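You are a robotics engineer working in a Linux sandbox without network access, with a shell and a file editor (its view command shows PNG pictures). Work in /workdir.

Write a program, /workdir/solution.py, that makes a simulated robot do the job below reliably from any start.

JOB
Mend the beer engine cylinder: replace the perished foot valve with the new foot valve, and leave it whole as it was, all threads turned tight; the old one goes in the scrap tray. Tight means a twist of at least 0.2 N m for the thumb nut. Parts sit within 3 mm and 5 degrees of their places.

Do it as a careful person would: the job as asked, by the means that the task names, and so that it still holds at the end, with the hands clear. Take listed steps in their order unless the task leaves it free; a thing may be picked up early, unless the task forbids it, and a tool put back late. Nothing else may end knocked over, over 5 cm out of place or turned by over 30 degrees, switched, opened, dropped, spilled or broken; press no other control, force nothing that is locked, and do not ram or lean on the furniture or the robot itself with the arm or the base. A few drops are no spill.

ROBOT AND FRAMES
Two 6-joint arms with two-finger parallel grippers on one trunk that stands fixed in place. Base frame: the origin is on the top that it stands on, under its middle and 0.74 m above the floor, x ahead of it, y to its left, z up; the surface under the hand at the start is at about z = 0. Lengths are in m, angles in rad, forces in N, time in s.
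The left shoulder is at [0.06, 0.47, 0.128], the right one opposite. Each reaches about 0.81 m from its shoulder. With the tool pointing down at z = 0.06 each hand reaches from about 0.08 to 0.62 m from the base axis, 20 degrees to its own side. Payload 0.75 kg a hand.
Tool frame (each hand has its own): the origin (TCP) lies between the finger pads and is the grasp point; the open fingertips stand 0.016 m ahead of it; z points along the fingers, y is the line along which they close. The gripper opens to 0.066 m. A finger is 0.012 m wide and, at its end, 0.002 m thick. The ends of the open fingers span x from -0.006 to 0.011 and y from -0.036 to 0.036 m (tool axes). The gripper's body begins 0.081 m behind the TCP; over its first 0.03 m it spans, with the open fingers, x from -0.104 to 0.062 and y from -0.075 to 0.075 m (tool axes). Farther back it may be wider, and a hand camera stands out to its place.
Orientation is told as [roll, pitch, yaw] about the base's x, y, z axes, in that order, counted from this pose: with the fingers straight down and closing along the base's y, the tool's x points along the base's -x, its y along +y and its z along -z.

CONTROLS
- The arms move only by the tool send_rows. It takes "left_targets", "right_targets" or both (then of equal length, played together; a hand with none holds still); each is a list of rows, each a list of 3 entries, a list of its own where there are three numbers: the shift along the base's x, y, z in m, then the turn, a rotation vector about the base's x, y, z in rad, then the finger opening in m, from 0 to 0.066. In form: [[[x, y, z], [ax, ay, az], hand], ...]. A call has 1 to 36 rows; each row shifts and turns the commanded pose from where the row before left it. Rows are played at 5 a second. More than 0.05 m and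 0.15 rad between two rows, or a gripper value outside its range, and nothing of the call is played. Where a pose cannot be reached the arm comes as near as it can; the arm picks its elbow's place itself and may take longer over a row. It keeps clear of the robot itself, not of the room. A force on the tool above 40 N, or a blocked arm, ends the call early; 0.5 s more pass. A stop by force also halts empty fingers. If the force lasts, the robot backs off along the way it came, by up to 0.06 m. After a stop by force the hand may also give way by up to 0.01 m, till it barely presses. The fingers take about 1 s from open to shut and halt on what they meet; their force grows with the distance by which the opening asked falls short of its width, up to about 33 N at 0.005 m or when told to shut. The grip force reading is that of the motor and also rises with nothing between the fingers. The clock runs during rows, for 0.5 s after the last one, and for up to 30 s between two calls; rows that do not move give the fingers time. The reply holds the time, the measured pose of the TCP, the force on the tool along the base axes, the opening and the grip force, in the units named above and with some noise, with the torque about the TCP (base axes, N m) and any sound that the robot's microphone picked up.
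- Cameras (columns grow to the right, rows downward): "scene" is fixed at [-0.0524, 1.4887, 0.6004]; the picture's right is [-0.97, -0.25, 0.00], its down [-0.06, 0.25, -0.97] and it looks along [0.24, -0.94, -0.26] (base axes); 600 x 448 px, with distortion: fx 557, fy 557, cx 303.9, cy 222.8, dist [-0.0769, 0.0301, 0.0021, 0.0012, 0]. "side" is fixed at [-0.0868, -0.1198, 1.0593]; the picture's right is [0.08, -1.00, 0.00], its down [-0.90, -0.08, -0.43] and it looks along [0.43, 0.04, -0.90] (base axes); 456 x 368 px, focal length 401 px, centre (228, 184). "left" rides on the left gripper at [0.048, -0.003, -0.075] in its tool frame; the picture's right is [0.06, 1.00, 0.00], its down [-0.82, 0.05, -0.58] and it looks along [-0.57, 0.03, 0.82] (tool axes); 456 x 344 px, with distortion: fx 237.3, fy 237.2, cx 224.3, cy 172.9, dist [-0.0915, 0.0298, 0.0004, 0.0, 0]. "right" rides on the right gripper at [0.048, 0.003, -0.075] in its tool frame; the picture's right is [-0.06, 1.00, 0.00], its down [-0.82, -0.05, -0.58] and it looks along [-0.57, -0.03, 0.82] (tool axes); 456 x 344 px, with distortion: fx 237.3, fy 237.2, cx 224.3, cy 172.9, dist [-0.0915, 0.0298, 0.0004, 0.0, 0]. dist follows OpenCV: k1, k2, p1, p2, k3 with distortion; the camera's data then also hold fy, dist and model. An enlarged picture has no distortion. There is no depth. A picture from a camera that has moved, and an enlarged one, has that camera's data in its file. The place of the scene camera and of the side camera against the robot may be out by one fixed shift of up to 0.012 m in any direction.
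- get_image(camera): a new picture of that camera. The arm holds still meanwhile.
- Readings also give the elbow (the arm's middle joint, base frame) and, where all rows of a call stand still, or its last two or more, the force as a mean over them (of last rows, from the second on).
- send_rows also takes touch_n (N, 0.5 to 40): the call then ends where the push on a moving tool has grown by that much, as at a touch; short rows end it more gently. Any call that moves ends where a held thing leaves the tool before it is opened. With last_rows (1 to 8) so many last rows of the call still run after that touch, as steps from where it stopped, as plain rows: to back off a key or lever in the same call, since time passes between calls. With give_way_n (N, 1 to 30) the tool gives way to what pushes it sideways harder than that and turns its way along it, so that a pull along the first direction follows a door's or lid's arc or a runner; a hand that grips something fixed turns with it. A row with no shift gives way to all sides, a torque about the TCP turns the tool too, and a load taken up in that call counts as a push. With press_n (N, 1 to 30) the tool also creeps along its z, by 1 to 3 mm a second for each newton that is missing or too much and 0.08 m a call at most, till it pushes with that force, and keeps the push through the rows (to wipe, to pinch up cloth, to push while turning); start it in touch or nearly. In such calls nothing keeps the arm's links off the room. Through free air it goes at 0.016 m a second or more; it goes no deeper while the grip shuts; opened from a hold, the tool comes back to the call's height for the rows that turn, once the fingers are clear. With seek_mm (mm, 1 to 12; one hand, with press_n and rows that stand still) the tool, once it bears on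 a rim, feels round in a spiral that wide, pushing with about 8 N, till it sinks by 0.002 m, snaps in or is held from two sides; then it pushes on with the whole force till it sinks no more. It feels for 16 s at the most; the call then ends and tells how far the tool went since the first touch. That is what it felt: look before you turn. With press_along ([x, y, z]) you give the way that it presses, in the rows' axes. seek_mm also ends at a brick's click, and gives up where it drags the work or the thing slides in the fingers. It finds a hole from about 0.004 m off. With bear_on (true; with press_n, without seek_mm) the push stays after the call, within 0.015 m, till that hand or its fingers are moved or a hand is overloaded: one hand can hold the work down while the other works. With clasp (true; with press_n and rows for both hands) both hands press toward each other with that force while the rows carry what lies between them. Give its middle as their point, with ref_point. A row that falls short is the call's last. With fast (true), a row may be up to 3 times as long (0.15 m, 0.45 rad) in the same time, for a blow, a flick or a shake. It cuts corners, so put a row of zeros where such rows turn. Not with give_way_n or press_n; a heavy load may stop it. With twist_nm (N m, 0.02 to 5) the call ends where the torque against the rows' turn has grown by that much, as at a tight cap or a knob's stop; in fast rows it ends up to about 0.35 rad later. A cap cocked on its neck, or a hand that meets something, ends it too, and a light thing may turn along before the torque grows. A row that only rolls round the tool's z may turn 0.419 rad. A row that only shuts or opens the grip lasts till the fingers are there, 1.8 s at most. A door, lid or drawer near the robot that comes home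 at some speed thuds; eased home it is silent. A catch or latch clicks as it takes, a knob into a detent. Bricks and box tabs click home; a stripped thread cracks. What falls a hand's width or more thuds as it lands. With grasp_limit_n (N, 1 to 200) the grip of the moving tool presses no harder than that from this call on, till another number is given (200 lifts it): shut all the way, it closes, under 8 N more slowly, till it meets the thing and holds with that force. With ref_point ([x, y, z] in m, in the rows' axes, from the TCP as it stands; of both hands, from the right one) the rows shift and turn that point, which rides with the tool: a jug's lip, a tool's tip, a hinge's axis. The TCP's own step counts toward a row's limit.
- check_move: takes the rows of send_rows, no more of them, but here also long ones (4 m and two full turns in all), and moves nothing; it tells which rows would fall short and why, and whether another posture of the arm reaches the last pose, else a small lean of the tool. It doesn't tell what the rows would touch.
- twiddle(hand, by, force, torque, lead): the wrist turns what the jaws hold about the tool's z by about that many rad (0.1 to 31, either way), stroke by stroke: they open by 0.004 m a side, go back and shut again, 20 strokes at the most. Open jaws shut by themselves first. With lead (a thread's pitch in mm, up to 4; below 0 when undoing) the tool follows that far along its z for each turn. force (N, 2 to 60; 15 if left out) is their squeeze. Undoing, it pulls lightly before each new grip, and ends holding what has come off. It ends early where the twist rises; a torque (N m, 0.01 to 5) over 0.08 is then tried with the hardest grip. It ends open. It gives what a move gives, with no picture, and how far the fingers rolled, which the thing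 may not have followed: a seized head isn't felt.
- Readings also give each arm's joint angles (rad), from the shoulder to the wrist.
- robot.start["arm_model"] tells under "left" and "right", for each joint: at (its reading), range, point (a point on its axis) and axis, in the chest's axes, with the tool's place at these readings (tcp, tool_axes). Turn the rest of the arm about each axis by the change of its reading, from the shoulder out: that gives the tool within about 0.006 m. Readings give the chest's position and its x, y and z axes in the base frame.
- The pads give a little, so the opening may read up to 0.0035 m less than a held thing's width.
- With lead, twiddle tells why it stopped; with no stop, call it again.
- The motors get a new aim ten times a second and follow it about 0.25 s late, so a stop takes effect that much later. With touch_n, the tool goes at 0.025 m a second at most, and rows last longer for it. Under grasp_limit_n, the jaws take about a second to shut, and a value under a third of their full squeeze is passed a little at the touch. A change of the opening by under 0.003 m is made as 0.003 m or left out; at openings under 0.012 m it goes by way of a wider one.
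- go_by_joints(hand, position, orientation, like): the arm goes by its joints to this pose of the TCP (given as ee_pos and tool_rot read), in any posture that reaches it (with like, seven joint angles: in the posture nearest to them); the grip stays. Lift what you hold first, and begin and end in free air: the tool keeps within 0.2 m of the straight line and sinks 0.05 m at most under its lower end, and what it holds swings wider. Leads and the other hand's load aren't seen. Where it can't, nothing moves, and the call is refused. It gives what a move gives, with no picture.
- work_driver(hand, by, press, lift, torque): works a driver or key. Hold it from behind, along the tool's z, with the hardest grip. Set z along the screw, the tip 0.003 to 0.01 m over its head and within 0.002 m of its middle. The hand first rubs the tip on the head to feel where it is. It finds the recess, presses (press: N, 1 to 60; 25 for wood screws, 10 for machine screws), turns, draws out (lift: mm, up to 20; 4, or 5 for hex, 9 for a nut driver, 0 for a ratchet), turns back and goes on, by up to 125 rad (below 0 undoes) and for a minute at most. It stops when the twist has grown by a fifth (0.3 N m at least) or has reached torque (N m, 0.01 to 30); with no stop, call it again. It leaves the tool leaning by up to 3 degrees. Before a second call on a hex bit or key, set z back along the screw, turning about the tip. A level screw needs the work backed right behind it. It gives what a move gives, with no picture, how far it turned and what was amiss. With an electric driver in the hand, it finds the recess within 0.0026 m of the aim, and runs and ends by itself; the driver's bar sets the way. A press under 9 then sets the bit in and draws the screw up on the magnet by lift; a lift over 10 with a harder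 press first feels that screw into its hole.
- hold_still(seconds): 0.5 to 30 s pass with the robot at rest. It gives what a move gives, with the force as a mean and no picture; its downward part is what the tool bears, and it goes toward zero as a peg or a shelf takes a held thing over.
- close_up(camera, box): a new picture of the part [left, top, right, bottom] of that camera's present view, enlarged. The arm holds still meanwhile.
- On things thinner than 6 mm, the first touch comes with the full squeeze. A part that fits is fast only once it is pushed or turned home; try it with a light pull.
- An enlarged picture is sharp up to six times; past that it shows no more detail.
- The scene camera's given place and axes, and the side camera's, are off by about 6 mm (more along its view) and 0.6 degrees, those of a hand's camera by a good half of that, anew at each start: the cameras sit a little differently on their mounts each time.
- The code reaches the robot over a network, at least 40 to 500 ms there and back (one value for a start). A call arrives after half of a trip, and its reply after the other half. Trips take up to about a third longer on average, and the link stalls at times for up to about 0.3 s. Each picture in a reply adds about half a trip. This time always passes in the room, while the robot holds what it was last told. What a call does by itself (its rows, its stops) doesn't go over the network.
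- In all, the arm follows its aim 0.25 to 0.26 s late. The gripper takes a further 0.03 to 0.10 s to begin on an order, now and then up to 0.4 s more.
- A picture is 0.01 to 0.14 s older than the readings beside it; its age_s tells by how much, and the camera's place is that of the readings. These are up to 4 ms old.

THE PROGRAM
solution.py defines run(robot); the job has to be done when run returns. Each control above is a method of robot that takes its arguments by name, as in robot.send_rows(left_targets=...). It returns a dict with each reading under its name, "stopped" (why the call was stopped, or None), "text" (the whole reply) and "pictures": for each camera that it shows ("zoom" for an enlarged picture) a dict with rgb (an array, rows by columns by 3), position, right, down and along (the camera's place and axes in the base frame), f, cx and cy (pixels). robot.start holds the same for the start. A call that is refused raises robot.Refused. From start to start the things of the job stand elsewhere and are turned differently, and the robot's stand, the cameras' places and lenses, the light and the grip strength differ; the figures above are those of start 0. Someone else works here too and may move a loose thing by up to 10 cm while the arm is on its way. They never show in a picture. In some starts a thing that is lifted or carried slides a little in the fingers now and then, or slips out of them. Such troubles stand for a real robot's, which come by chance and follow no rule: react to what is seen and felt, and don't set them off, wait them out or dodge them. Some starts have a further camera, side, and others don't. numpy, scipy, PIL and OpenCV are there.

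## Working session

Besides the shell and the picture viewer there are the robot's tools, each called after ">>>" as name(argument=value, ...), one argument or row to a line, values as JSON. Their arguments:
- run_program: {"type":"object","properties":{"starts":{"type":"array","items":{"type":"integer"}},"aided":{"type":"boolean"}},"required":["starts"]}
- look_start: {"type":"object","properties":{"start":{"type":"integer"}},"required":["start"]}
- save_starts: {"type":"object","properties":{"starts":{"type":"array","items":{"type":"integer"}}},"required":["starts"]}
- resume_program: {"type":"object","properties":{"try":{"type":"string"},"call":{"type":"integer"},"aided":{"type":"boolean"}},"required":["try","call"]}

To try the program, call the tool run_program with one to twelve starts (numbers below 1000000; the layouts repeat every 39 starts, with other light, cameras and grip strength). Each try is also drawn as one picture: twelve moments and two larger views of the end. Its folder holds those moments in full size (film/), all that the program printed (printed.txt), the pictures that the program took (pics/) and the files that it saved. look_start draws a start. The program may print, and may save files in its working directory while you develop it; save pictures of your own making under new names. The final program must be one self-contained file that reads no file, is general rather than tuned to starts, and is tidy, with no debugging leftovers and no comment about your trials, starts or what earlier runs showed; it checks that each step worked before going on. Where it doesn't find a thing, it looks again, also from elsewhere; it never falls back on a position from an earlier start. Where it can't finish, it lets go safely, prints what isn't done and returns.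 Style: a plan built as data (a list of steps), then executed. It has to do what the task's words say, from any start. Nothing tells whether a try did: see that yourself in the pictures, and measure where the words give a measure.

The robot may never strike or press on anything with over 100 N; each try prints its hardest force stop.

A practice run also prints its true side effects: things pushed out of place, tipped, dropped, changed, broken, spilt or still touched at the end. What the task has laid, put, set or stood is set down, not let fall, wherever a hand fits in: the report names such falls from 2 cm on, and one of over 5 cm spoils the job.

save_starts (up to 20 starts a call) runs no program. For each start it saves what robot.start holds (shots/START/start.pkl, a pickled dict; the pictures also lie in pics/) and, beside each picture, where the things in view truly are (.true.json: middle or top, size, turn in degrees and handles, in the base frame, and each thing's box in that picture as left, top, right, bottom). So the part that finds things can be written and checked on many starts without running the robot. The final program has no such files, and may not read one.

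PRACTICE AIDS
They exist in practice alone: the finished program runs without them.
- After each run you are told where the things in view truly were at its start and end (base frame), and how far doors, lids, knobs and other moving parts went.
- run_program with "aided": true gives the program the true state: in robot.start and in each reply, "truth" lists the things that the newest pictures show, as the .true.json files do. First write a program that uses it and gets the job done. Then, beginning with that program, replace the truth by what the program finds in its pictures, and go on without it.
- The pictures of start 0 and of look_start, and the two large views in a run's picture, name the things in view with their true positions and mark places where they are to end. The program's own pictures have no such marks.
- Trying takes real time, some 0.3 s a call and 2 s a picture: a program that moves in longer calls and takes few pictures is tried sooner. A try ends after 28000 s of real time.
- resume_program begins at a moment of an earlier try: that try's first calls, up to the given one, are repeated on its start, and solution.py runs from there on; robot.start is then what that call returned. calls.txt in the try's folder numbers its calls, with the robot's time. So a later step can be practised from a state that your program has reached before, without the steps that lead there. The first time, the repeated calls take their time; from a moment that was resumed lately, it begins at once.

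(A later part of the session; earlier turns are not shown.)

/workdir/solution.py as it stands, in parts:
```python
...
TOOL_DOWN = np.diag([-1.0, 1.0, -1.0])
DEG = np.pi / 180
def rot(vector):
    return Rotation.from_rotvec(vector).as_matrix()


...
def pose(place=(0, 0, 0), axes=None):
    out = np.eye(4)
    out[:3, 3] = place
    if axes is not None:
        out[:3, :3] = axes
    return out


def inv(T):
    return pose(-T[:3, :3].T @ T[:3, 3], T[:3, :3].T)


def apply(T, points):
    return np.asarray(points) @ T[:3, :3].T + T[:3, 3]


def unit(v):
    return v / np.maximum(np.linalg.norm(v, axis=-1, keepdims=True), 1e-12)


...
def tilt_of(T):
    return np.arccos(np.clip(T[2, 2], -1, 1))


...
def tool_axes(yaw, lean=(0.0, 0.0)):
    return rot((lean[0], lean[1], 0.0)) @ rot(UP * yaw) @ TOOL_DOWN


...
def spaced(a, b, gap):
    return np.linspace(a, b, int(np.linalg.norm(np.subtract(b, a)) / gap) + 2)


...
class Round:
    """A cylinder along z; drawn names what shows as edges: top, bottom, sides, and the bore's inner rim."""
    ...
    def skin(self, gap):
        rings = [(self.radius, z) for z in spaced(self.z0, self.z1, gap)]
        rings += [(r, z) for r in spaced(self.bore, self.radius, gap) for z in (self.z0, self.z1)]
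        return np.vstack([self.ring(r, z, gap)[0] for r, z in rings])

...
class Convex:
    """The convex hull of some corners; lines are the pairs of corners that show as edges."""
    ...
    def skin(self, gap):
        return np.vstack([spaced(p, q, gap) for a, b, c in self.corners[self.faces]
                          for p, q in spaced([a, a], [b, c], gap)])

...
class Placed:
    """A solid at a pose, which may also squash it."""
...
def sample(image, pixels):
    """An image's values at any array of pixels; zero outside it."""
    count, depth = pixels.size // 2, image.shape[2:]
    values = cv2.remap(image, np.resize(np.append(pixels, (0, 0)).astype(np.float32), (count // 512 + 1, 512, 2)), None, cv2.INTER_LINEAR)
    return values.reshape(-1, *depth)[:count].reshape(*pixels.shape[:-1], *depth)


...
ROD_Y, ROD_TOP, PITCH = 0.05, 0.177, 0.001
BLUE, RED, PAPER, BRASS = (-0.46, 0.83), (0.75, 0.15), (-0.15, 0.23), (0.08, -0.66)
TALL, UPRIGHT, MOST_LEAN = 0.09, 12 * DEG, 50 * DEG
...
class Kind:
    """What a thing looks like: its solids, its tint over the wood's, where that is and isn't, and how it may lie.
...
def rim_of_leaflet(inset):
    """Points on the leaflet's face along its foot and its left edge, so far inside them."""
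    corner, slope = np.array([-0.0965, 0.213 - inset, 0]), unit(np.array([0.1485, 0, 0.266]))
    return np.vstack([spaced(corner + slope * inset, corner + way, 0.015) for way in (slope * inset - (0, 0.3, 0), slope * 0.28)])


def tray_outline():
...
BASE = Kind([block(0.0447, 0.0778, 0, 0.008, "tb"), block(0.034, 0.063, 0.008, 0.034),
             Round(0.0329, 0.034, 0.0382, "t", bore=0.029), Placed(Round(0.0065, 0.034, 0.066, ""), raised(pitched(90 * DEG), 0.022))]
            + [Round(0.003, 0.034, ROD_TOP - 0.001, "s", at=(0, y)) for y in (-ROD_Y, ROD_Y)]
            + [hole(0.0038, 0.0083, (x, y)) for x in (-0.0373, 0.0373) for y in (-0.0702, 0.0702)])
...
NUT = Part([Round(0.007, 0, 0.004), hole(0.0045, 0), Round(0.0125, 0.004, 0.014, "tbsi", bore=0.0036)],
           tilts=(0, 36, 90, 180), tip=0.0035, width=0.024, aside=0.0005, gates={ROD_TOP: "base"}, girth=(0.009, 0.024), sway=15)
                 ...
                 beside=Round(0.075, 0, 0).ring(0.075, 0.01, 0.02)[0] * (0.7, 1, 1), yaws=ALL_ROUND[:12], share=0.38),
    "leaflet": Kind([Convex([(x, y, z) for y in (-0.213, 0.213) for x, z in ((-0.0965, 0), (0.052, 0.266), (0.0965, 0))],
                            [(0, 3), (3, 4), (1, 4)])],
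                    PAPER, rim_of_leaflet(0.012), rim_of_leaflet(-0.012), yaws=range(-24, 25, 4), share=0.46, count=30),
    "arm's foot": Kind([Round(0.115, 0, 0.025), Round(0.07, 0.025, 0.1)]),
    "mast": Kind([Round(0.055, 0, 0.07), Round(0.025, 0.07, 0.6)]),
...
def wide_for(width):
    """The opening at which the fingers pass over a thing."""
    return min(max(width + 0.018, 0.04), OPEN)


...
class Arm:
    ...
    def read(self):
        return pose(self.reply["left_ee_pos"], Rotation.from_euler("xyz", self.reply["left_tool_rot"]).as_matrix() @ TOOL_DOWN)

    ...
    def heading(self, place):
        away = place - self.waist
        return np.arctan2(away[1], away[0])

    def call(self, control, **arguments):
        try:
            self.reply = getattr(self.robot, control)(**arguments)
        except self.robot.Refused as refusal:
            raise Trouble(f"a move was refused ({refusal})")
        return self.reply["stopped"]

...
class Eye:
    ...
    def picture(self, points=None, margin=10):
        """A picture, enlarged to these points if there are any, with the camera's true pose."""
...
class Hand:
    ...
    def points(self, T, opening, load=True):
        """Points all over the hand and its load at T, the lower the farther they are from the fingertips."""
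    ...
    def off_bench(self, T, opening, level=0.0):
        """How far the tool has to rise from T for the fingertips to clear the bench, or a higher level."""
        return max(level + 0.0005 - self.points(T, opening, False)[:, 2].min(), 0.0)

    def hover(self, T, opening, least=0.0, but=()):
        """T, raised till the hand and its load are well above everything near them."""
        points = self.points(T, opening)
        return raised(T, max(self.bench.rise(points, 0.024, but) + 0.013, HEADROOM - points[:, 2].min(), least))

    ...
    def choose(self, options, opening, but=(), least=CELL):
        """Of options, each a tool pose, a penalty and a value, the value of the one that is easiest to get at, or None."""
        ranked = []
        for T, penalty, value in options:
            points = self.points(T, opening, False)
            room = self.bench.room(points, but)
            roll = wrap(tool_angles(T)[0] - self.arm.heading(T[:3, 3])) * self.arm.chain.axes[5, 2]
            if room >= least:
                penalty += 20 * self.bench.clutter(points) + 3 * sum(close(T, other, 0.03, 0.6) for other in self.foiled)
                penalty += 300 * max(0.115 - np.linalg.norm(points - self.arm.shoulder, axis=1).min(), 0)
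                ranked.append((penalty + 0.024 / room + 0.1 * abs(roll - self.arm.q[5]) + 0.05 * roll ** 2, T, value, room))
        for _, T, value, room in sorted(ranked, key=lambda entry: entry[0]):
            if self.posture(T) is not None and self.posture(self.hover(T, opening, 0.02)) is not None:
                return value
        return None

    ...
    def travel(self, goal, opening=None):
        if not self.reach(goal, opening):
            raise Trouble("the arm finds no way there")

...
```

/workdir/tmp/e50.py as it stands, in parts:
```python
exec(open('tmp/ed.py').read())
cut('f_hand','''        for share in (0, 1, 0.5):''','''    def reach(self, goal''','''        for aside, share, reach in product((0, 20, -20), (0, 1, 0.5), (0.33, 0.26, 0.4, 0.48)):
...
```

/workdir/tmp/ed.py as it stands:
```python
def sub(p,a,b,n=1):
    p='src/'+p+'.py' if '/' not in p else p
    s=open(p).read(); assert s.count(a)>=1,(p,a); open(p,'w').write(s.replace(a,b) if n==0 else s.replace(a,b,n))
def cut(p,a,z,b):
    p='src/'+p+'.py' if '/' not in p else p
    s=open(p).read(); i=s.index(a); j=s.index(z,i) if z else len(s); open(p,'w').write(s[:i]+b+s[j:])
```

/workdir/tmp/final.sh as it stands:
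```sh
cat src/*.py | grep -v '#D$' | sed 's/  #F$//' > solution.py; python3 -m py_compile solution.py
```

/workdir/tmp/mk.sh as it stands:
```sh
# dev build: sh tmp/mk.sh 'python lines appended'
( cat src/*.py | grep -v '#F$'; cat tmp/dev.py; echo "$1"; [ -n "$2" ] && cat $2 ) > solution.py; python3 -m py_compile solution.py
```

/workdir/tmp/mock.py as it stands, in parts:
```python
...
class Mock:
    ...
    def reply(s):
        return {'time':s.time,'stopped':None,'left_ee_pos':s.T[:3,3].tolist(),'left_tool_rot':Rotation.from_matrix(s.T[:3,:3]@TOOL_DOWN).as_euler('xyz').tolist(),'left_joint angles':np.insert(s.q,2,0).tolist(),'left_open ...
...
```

```bash
cd /workdir && grep -n '#D$\|#F$' src/*.py | cut -c1-220; awk 'length>125 {print FILENAME": "FNR": "length}' solution.py; cat tmp/dev.py | head -120
```

```text
src/d_arm.py:186:                log("   STOP", stopped)  #D
src/d_arm.py:288:                log("   BEARS", mm(miss), self.reply["left_ft_force"])  #D
src/f_hand.py:72:                log(f"   choose room {room} clutter {self.bench.clutter(self.points(T, opening, False)):.2f} yaw {dg(tool_angles(T)[0])} lean {dg(tool_angles(T)[1])} at {mm(T[:3, 3])}")  #D
src/f_hand.py:115:                    log("   via", mm(via[:3, 3]))  #D
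src/f_hand.py:135:        log(f"   shut on {name}: {mm(self.arm.opening)}")  #D
src/g_sight.py:42:        dev_fit("sight", view, self.landmark, T, fit, others, inv(self.eye.mount))  #D
src/g_sight.py:57:        dev_fit("fingers", view, fingers(arm.opening), T, fit, ())  #D
src/g_sight.py:115:            if worth(flipped) > 1.5 * worth(fit) + 8: log("   FLIPPED", worth(fit), worth(flipped))  #D
src/g_sight.py:117:        dev_fit(name, view, kind.outline or kind.solids, inv(camera) @ guesses[0], fit, others, camera=camera)  #D
src/g_sight.py:141:        dev_glance(self, view, camera)  #D
src/g_sight.py:199:        log(f"   find {name}")  #D
src/g_sight.py:200:        if DEV.get('nf'): raise Trouble("dev: no more searching")  #D
src/g_sight.py:225:        log("   not red", (redness < 0.35).sum(), len(redness))  #D
src/g_sight.py:243:        dev_fit("held", view, hand.load, inv(mount) @ hand.hold, fit, others, camera=mount)  #D
src/g_sight.py:244:        log("     ", np.round([f[0] for f in fits[:10]], 2))  #D
src/h_work.py:135:            dev_show(self, "grip at", goal)  #D
src/h_work.py:170:            dev_show(self, "lowered", goal)  #D
src/h_work.py:174:        dev_show(self, "bears", goal)  #D
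src/h_work.py:208:        dev_show(self, f"slide {mm(way)}", T)  #D
src/h_work.py:210:        dev_show(self, "slid", T)  #D
src/h_work.py:299:            dev_show(self, f"gate {gate} try {attempt}", goal, foot)  #D
src/h_work.py:303:                dev_show(self, "  in?", goal, foot)  #D
src/h_work.py:355:            log("   pull", mm(arm.tool[2, 3] - height), arm.reply["left_ft_force"][2] - force)  #D
src/h_work.py:378:            dev_show(self, "stroke", self.nut_grip(T))  #D
src/h_work.py:409:        dev_show(self, f"stroke {angle:.1f}", self.nut_grip(T))  #D
src/h_work.py:419:        log("   height", name, mm((self.bench.things[name] - SEATS[name])[2, 3]), dev_truth("nut", "cover"))  #D
src/h_work.py:469:                log("   DROPPED", name, mm((arm.tool @ hand.hold)[:3, 3]))  #D
src/i_plan.py:38:            dev_trouble(fitter, trouble)  #D
src/i_plan.py:43:    fitter, first = dev_begin(robot)  #D
src/i_plan.py:44:    fitter = Fitter(robot)  #F
src/i_plan.py:46:        if number < first: continue  #D
src/i_plan.py:47:        if dev_step(fitter, number, purpose): return  #D
solution.py: 364: 138
solution.py: 634: 130
solution.py: 645: 134
solution.py: 669: 127
solution.py: 671: 129
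solution.py: 869: 127
solution.py: 906: 130
solution.py: 1002: 126
solution.py: 1458: 130
solution.py: 1591: 126
solution.py: 1700: 126
solution.py: 1948: 127
import pickle, os, time, traceback
np.set_printoptions(precision=4,suppress=True,linewidth=170)
LOG=[None]; DEV={'n':0,'pics':True}
def log(*a):
    if LOG[0] is None: LOG[0]=open('log.txt','w')
    print(*a,file=LOG[0],flush=True)
def mm(v): return (np.array(v)*1000).round(1)
def dg(v): return np.degrees(v).round(1)
def overlay(view,items,others=(),scale=1.0):
    im=cv2.resize(np.ascontiguousarray(view.rgb[:,:,::-1]),None,fx=scale,fy=scale,interpolation=cv2.INTER_CUBIC)
    for k,(solids,T) in enumerate(items):
        P,t=outline(view,solids,T,list(others),6.0)
        for u in view.project(apply(T,P)) if len(P) else []:
            cv2.circle(im,tuple(((u+0.5)*scale-0.5).round().astype(int)),1,[(0,255,0),(255,0,255),(255,255,0),(0,0,255)][k%4],-1)
    return im
def plainview(view): return {a:b for a,b in view.__dict__.items() if a not in('slopes','tint')}
def loadview(path):
    d,k=pickle.load(open(path,'rb')); v=object.__new__(View); v.__dict__.update(d); v.slopes={}; return v,k
def dev_fit(tag,view,solids,T0,fit,others,tool=None,camera=None):
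    DEV['n']+=1; n=f"{DEV['n']:03d}_{tag.replace(' ','_')}"
    if tool is not None: st=step_between(inv(T0)@tool,inv(fit.T)@tool); where=''
    elif camera is not None: st=gap_between(camera@T0,camera@fit.T); P=camera@fit.T; where=f'at {mm(P[:3,3])} tilt {dg(tilt_of(P))} yaw {dg(yaw_of(P))}'
    else: st=step_between(T0,fit.T); where=''
    log(f'  [{n}] share {fit.share:.2f}/{fit.least:.2f} n {fit.count} d {mm(st[:3])} {dg(st[3:])} {where}')
    if DEV['pics']:
        cv2.imwrite(n+'.jpg',overlay(view,[(solids,fit.T)],others))
        f=DEV.get('fitter')
        if f: pickle.dump((plainview(view),dict(T0=T0,T=fit.T,camera=camera,things=dict(f.bench.things),opening=f.arm.opening,mount=f.look.eye.mount,held=f.hand.held,hold=f.hand.hold,wood=f.look.wood,tool=f.arm.tool)),open(n+'.pkl','wb'))
def bench_picture(b):
    im=np.dstack([b.bare*120]*3).astype(np.uint8); r=b.relief(); im[r>0]=np.c_[0*r[r>0],80+r[r>0].clip(0,.25)*700,255+0*r[r>0]]
    return cv2.resize(im[::-1,::-1][20:-40,30:-50],None,fx=1.5,fy=1.5,interpolation=cv2.INTER_NEAREST)
def dev_glance(look,view,camera):
    DEV['n']+=1; n=f"{DEV['n']:03d}_glance"; log(f'  [{n}]')
    if DEV['pics']:
        a=view.rgb[:,:,::-1]; m=bench_picture(look.bench); cv2.imwrite(n+'.jpg',np.hstack([a,cv2.resize(m,(m.shape[1]*a.shape[0]//m.shape[0],a.shape[0]))]))
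        pickle.dump((plainview(view),dict(camera=camera,things=dict(look.bench.things),opening=look.arm.opening,mount=look.eye.mount,wood=look.wood,waist=look.arm.waist)),open(n+'.pkl','wb'))
def dev_show(f,tag,goal,point=(0,0,TIP_Z)):
    a=f.arm; r=a.reply
    log(f"   {tag} t={r['time']:.0f} off {mm(apply(a.tool,point)-apply(goal,point))} {dg(gap_between(goal,a.tool)[3:])} F {r['left_ft_force']} Tz {r['left_wrist_torque'][2]} o {mm(a.opening)} q5 {a.q[5]:.2f}")
def dev_truth(*keys): return [(t['name'],t['centre'][2],t['yaw'],t['tilt']) for t in DEV.get('truth',[]) if any(k in t['name'] for k in keys)]
def dev_trouble(f,t): log('TROUBLE',t,'t',f.arm.reply['time'],'call',DEV['calls'][0],'at',mm(f.arm.tool[:3,3]),[x.name+':'+str(x.lineno) for x in traceback.extract_tb(t.__traceback__)][1:]); DEV['nf']=DEV.get('nf',0)+('not found' in str(t))
class Counted:
    def __init__(s,r,n): s.r=r; s.start=r.start; s.Refused=r.Refused; DEV['calls']=[n]
    def __getattr__(s,k):
        def f(**a):
            DEV['calls'][0]+=1; r=getattr(s.r,k)(**a)
            if 'truth' in r: DEV['truth']=r['truth']
            if DEV['pics'] and 'left_ee_pos' in r:
                with open('trace.pkl','ab') as h: pickle.dump((DEV['calls'][0],k,a,{x:y for x,y in r.items() if x.startswith('left') or x in('time','stopped')},[x.name for x in traceback.extract_stack()][-7:-2]),h)
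                for line in r['text'].splitlines():
                    if 'sound' in line or 'heard' in line: log('   SOUND',line)
            return r
        return f
def save_state(f,name):
    a=f.arm; c=a.cal
    d=dict(start={k:v for k,v in DEV['start'].items() if k!='pictures'},lens=dict(DEV['start']['pictures']['left']),arm={k:getattr(a,k) for k in('asked','aim','play','lag','way')},cal=dict(x=c.x,cov=c.cov,guess=c.guess),
      sights=[(t,l,x.__dict__) for t,l,x in c.sights],fs=[(t,x.__dict__) for t,x in c.finger_sights],things=f.bench.things,bare=f.bench.bare,held=f.hand.held,hold=f.hand.hold,width=f.hand.width,
      wood=f.look.wood,whole=f.look.landmark is CYLINDER.solids,mounts=f.look.eye.mounts,calls=DEV['calls'][0],n=DEV['n'],extra={k:v for k,v in f.__dict__.items() if k not in('arm','bench','hand','look')})
    pickle.dump(d,open(name,'wb'))
def dev_begin(robot):
    if not RESUME:
        DEV['start']=robot.start; f=DEV['fitter']=Fitter(Counted(robot,0)); return f,0
    d=pickle.load(open(f'/workdir/runs/{RESUME[0]}/S{RESUME[1]:02d}.state','rb')); r=Counted(robot,d['calls']); DEV['n']=d['n']
    r.start=DEV['start']={**d['start'],'pictures':{'left':d['lens']}}; f=DEV['fitter']=Fitter(r); a=f.arm
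    a.__dict__.update(d['arm']); a.cal.__dict__.update(d['cal']); a.cal.sights=[(t,l,Fit(**x)) for t,l,x in d['sights']]; a.cal.finger_sights=[(t,Fit(**x)) for t,x in d['fs']]
    f.bench.things=d['things']; f.bench.bare=d['bare']; f.hand.held=d['held']; f.hand.hold=d['hold']; f.hand.width=d.get('width'); f.look.wood=d['wood']; f.look.eye.mounts=d['mounts']; f.__dict__.update(d['extra'])
    if not d['whole']: f.look.landmark=BASE.solids
    a.reply=robot.start
    if 'left_ee_pos' not in a.reply: a.call('hold_still',seconds=0.5)
    return f,RESUME[1]
def dev_step(f,number,purpose):
    log(f"STEP {number} {purpose} t={f.arm.reply['time']:.0f} call {DEV['calls'][0]} cpu {time.process_time():.0f}")
    if number and DEV['pics']: save_state(f,f'S{number:02d}.state')
    if number in HOOKS: return HOOKS[number](f)
    return number==LAST
RESUME=None; LAST=99; HOOKS={}
```

```bash
cd /workdir && cp -r src old/src_064 && cat > tmp/e51.py <<'EOF'
exec(open('tmp/ed.py').read())
sub('f_hand', '''0.05 * roll ** 2, T, value, room))
        for _, T, value, room in sorted''', '''0.05 * roll ** 2, T, value))
        for _, T, value in sorted''')
sub('f_hand', 'choose room {room} clutter', 'choose room {self.bench.room(self.points(T, opening, False), but)} clutter')
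sub('b_view', '''    values = cv2.remap(image, np.resize(np.append(pixels, (0, 0)).astype(np.float32), (count // 512 + 1, 512, 2)), None, cv2.INTER_LINEAR)
''', '''    folded = np.resize(np.append(pixels, (0, 0)).astype(np.float32), (count // 512 + 1, 512, 2))
    values = cv2.remap(image, folded, None, cv2.INTER_LINEAR)
''')
sub('c_parts', '''    corner, slope = np.array([-0.0965, 0.213 - inset, 0]), unit(np.array([0.1485, 0, 0.266]))
    return np.vstack([spaced(corner + slope * inset, corner + way, 0.015) for way in (slope * inset - (0, 0.3, 0), slope * 0.28)])
''', '''    corner, slope = np.array([-0.0965, 0.213 - inset, 0]), unit(np.array([0.1485, 0, 0.266]))
    ways = slope * inset - (0, 0.3, 0), slope * 0.28
    return np.vstack([spaced(corner + slope * inset, corner + way, 0.015) for way in ways])
''')
sub('c_parts', '''             Round(0.0329, 0.034, 0.0382, "t", bore=0.029), Placed(''', '''             Round(0.0329, 0.034, 0.0382, "t", bore=0.029),
             Placed(''')
sub('c_parts', '''    "leaflet": Kind([Convex([(x, y, z) for y in (-0.213, 0.213) for x, z in ((-0.0965, 0), (0.052, 0.266), (0.0965, 0))],
                            [(0, 3), (3, 4), (1, 4)])],
                    PAPER, rim_of_leaflet(0.012), rim_of_leaflet(-0.012), yaws=range(-24, 25, 4), share=0.46, count=30),
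''', '''    "leaflet": Kind([Convex([(x, y, z) for y in (-0.213, 0.213) for x, z in ((-0.0965, 0), (0.052, 0.266), (0.0965, 0))],
                            [(0, 3), (3, 4), (1, 4)])],
                    PAPER, rim_of_leaflet(0.012), rim_of_leaflet(-0.012), yaws=range(-24, 25, 4), share=0.46, count=30),
''')
EOF
python3 tmp/e51.py && sh tmp/final.sh && awk 'length>125 {print FNR": "$0}' solution.py
```

```text
672:                       (0.01, [pose((x, y, 0.011), rot((np.pi / 2, 0, 0))) for x in (-0.022, 0.022) for y in (-0.027, 0.027)])))
674:            tilts=(0, 36, 90, 180), tip=0.0035, width=0.024, aside=0.0005, gates={ROD_TOP: "base"}, girth=(0.009, 0.024), sway=15)
872:         return pose(self.reply["left_ee_pos"], Rotation.from_euler("xyz", self.reply["left_tool_rot"]).as_matrix() @ TOOL_DOWN)
909:             stopped = self.call("send_rows", left_targets=[[s[:3].tolist(), s[3:].tolist(), self.asked] for s in some], **options)
1005:         """Go to goal and correct until the point is over its place; a hand that bears on something just above stays there."""
1461:         view, camera = picture or self.eye.picture(np.vstack([apply(T, kind.skin[::11]) for T in guesses]), max(12, 2400 * shift))
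1594:         """Measure how the held part sits in the fingers, in which it may have slid or swung; returns whether that is seen."""
1703:                 if (lean < MOST_LEAN + DEG and tilt_of(rest) < most_tilt and hand.off_bench(rest @ inv(hold), opening) < 0.006
1951:         self.hand.travel(self.hand.hover(pose(place, tool_axes(self.arm.heading(place))), wide_for(NUT.width), 0.025), opening)
```

```bash
cd /workdir && cat > tmp/e52.py <<'EOF'
exec(open('tmp/ed.py').read())
sub('c_parts', '''[pose((x, y, 0.011), rot((np.pi / 2, 0, 0))) for x in (-0.022, 0.022) for y in (-0.027, 0.027)])))''',
 '''[pose((x, y, 0.011), rot((np.pi / 2, 0, 0)))
                              for x in (-0.022, 0.022) for y in (-0.027, 0.027)])))''')
sub('c_parts', '''aside=0.0005, gates={ROD_TOP: "base"}, girth=(0.009, 0.024), sway=15)''', '''aside=0.0005, gates={ROD_TOP: "base"},
           girth=(0.009, 0.024), sway=15)''')
sub('d_arm', '''        return pose(self.reply["left_ee_pos"], Rotation.from_euler("xyz", self.reply["left_tool_rot"]).as_matrix() @ TOOL_DOWN)
''', '''        turned = Rotation.from_euler("xyz", self.reply["left_tool_rot"]).as_matrix()
        return pose(self.reply["left_ee_pos"], turned @ TOOL_DOWN)
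''')
sub('d_arm', '''            stopped = self.call("send_rows", left_targets=[[s[:3].tolist(), s[3:].tolist(), self.asked] for s in some], **options)
            if stopped:
''', '''            targets = [[step[:3].tolist(), step[3:].tolist(), self.asked] for step in some]
            if stopped := self.call("send_rows", left_targets=targets, **options):
''')
sub('d_arm', '''Go to goal and correct until the point is over its place; a hand that bears on something just above stays there.''',
 '''Go to goal and correct till the point is over its place; a hand that bears on something near it stays there.''')
sub('g_sight', '''        view, camera = picture or self.eye.picture(np.vstack([apply(T, kind.skin[::11]) for T in guesses]), max(12, 2400 * shift))
''', '''        points = np.vstack([apply(T, kind.skin[::11]) for T in guesses])
        view, camera = picture or self.eye.picture(points, max(12, 2400 * shift))
''')
sub('g_sight', '''Measure how the held part sits in the fingers, in which it may have slid or swung; returns whether that is seen.''',
 '''Measure how the held part sits in the fingers, where it may have slid or swung; returns whether it is seen.''')
sub('h_work', '''                if (lean < MOST_LEAN + DEG and tilt_of(rest) < most_tilt and hand.off_bench(rest @ inv(hold), opening) < 0.006
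''', '''                if (lean < MOST_LEAN + DEG and tilt_of(rest) < most_tilt
                        and hand.off_bench(rest @ inv(hold), opening) < 0.006
''')
sub('h_work', '''        self.hand.travel(self.hand.hover(pose(place, tool_axes(self.arm.heading(place))), wide_for(NUT.width), 0.025), opening)
''', '''        tool = pose(place, tool_axes(self.arm.heading(place)))
        self.hand.travel(self.hand.hover(tool, wide_for(NUT.width), 0.025), opening)
''')
EOF
python3 tmp/e52.py && sh tmp/final.sh && awk 'length>125 {print FNR": "$0}' solution.py; sh tmp/mk.sh 'LAST=99'; df -h /workdir | tail -1; rm -rf runs/04* runs/05[0-8]*
```

```text
/dev/vda        252G  8.1G   74G  10% /
```

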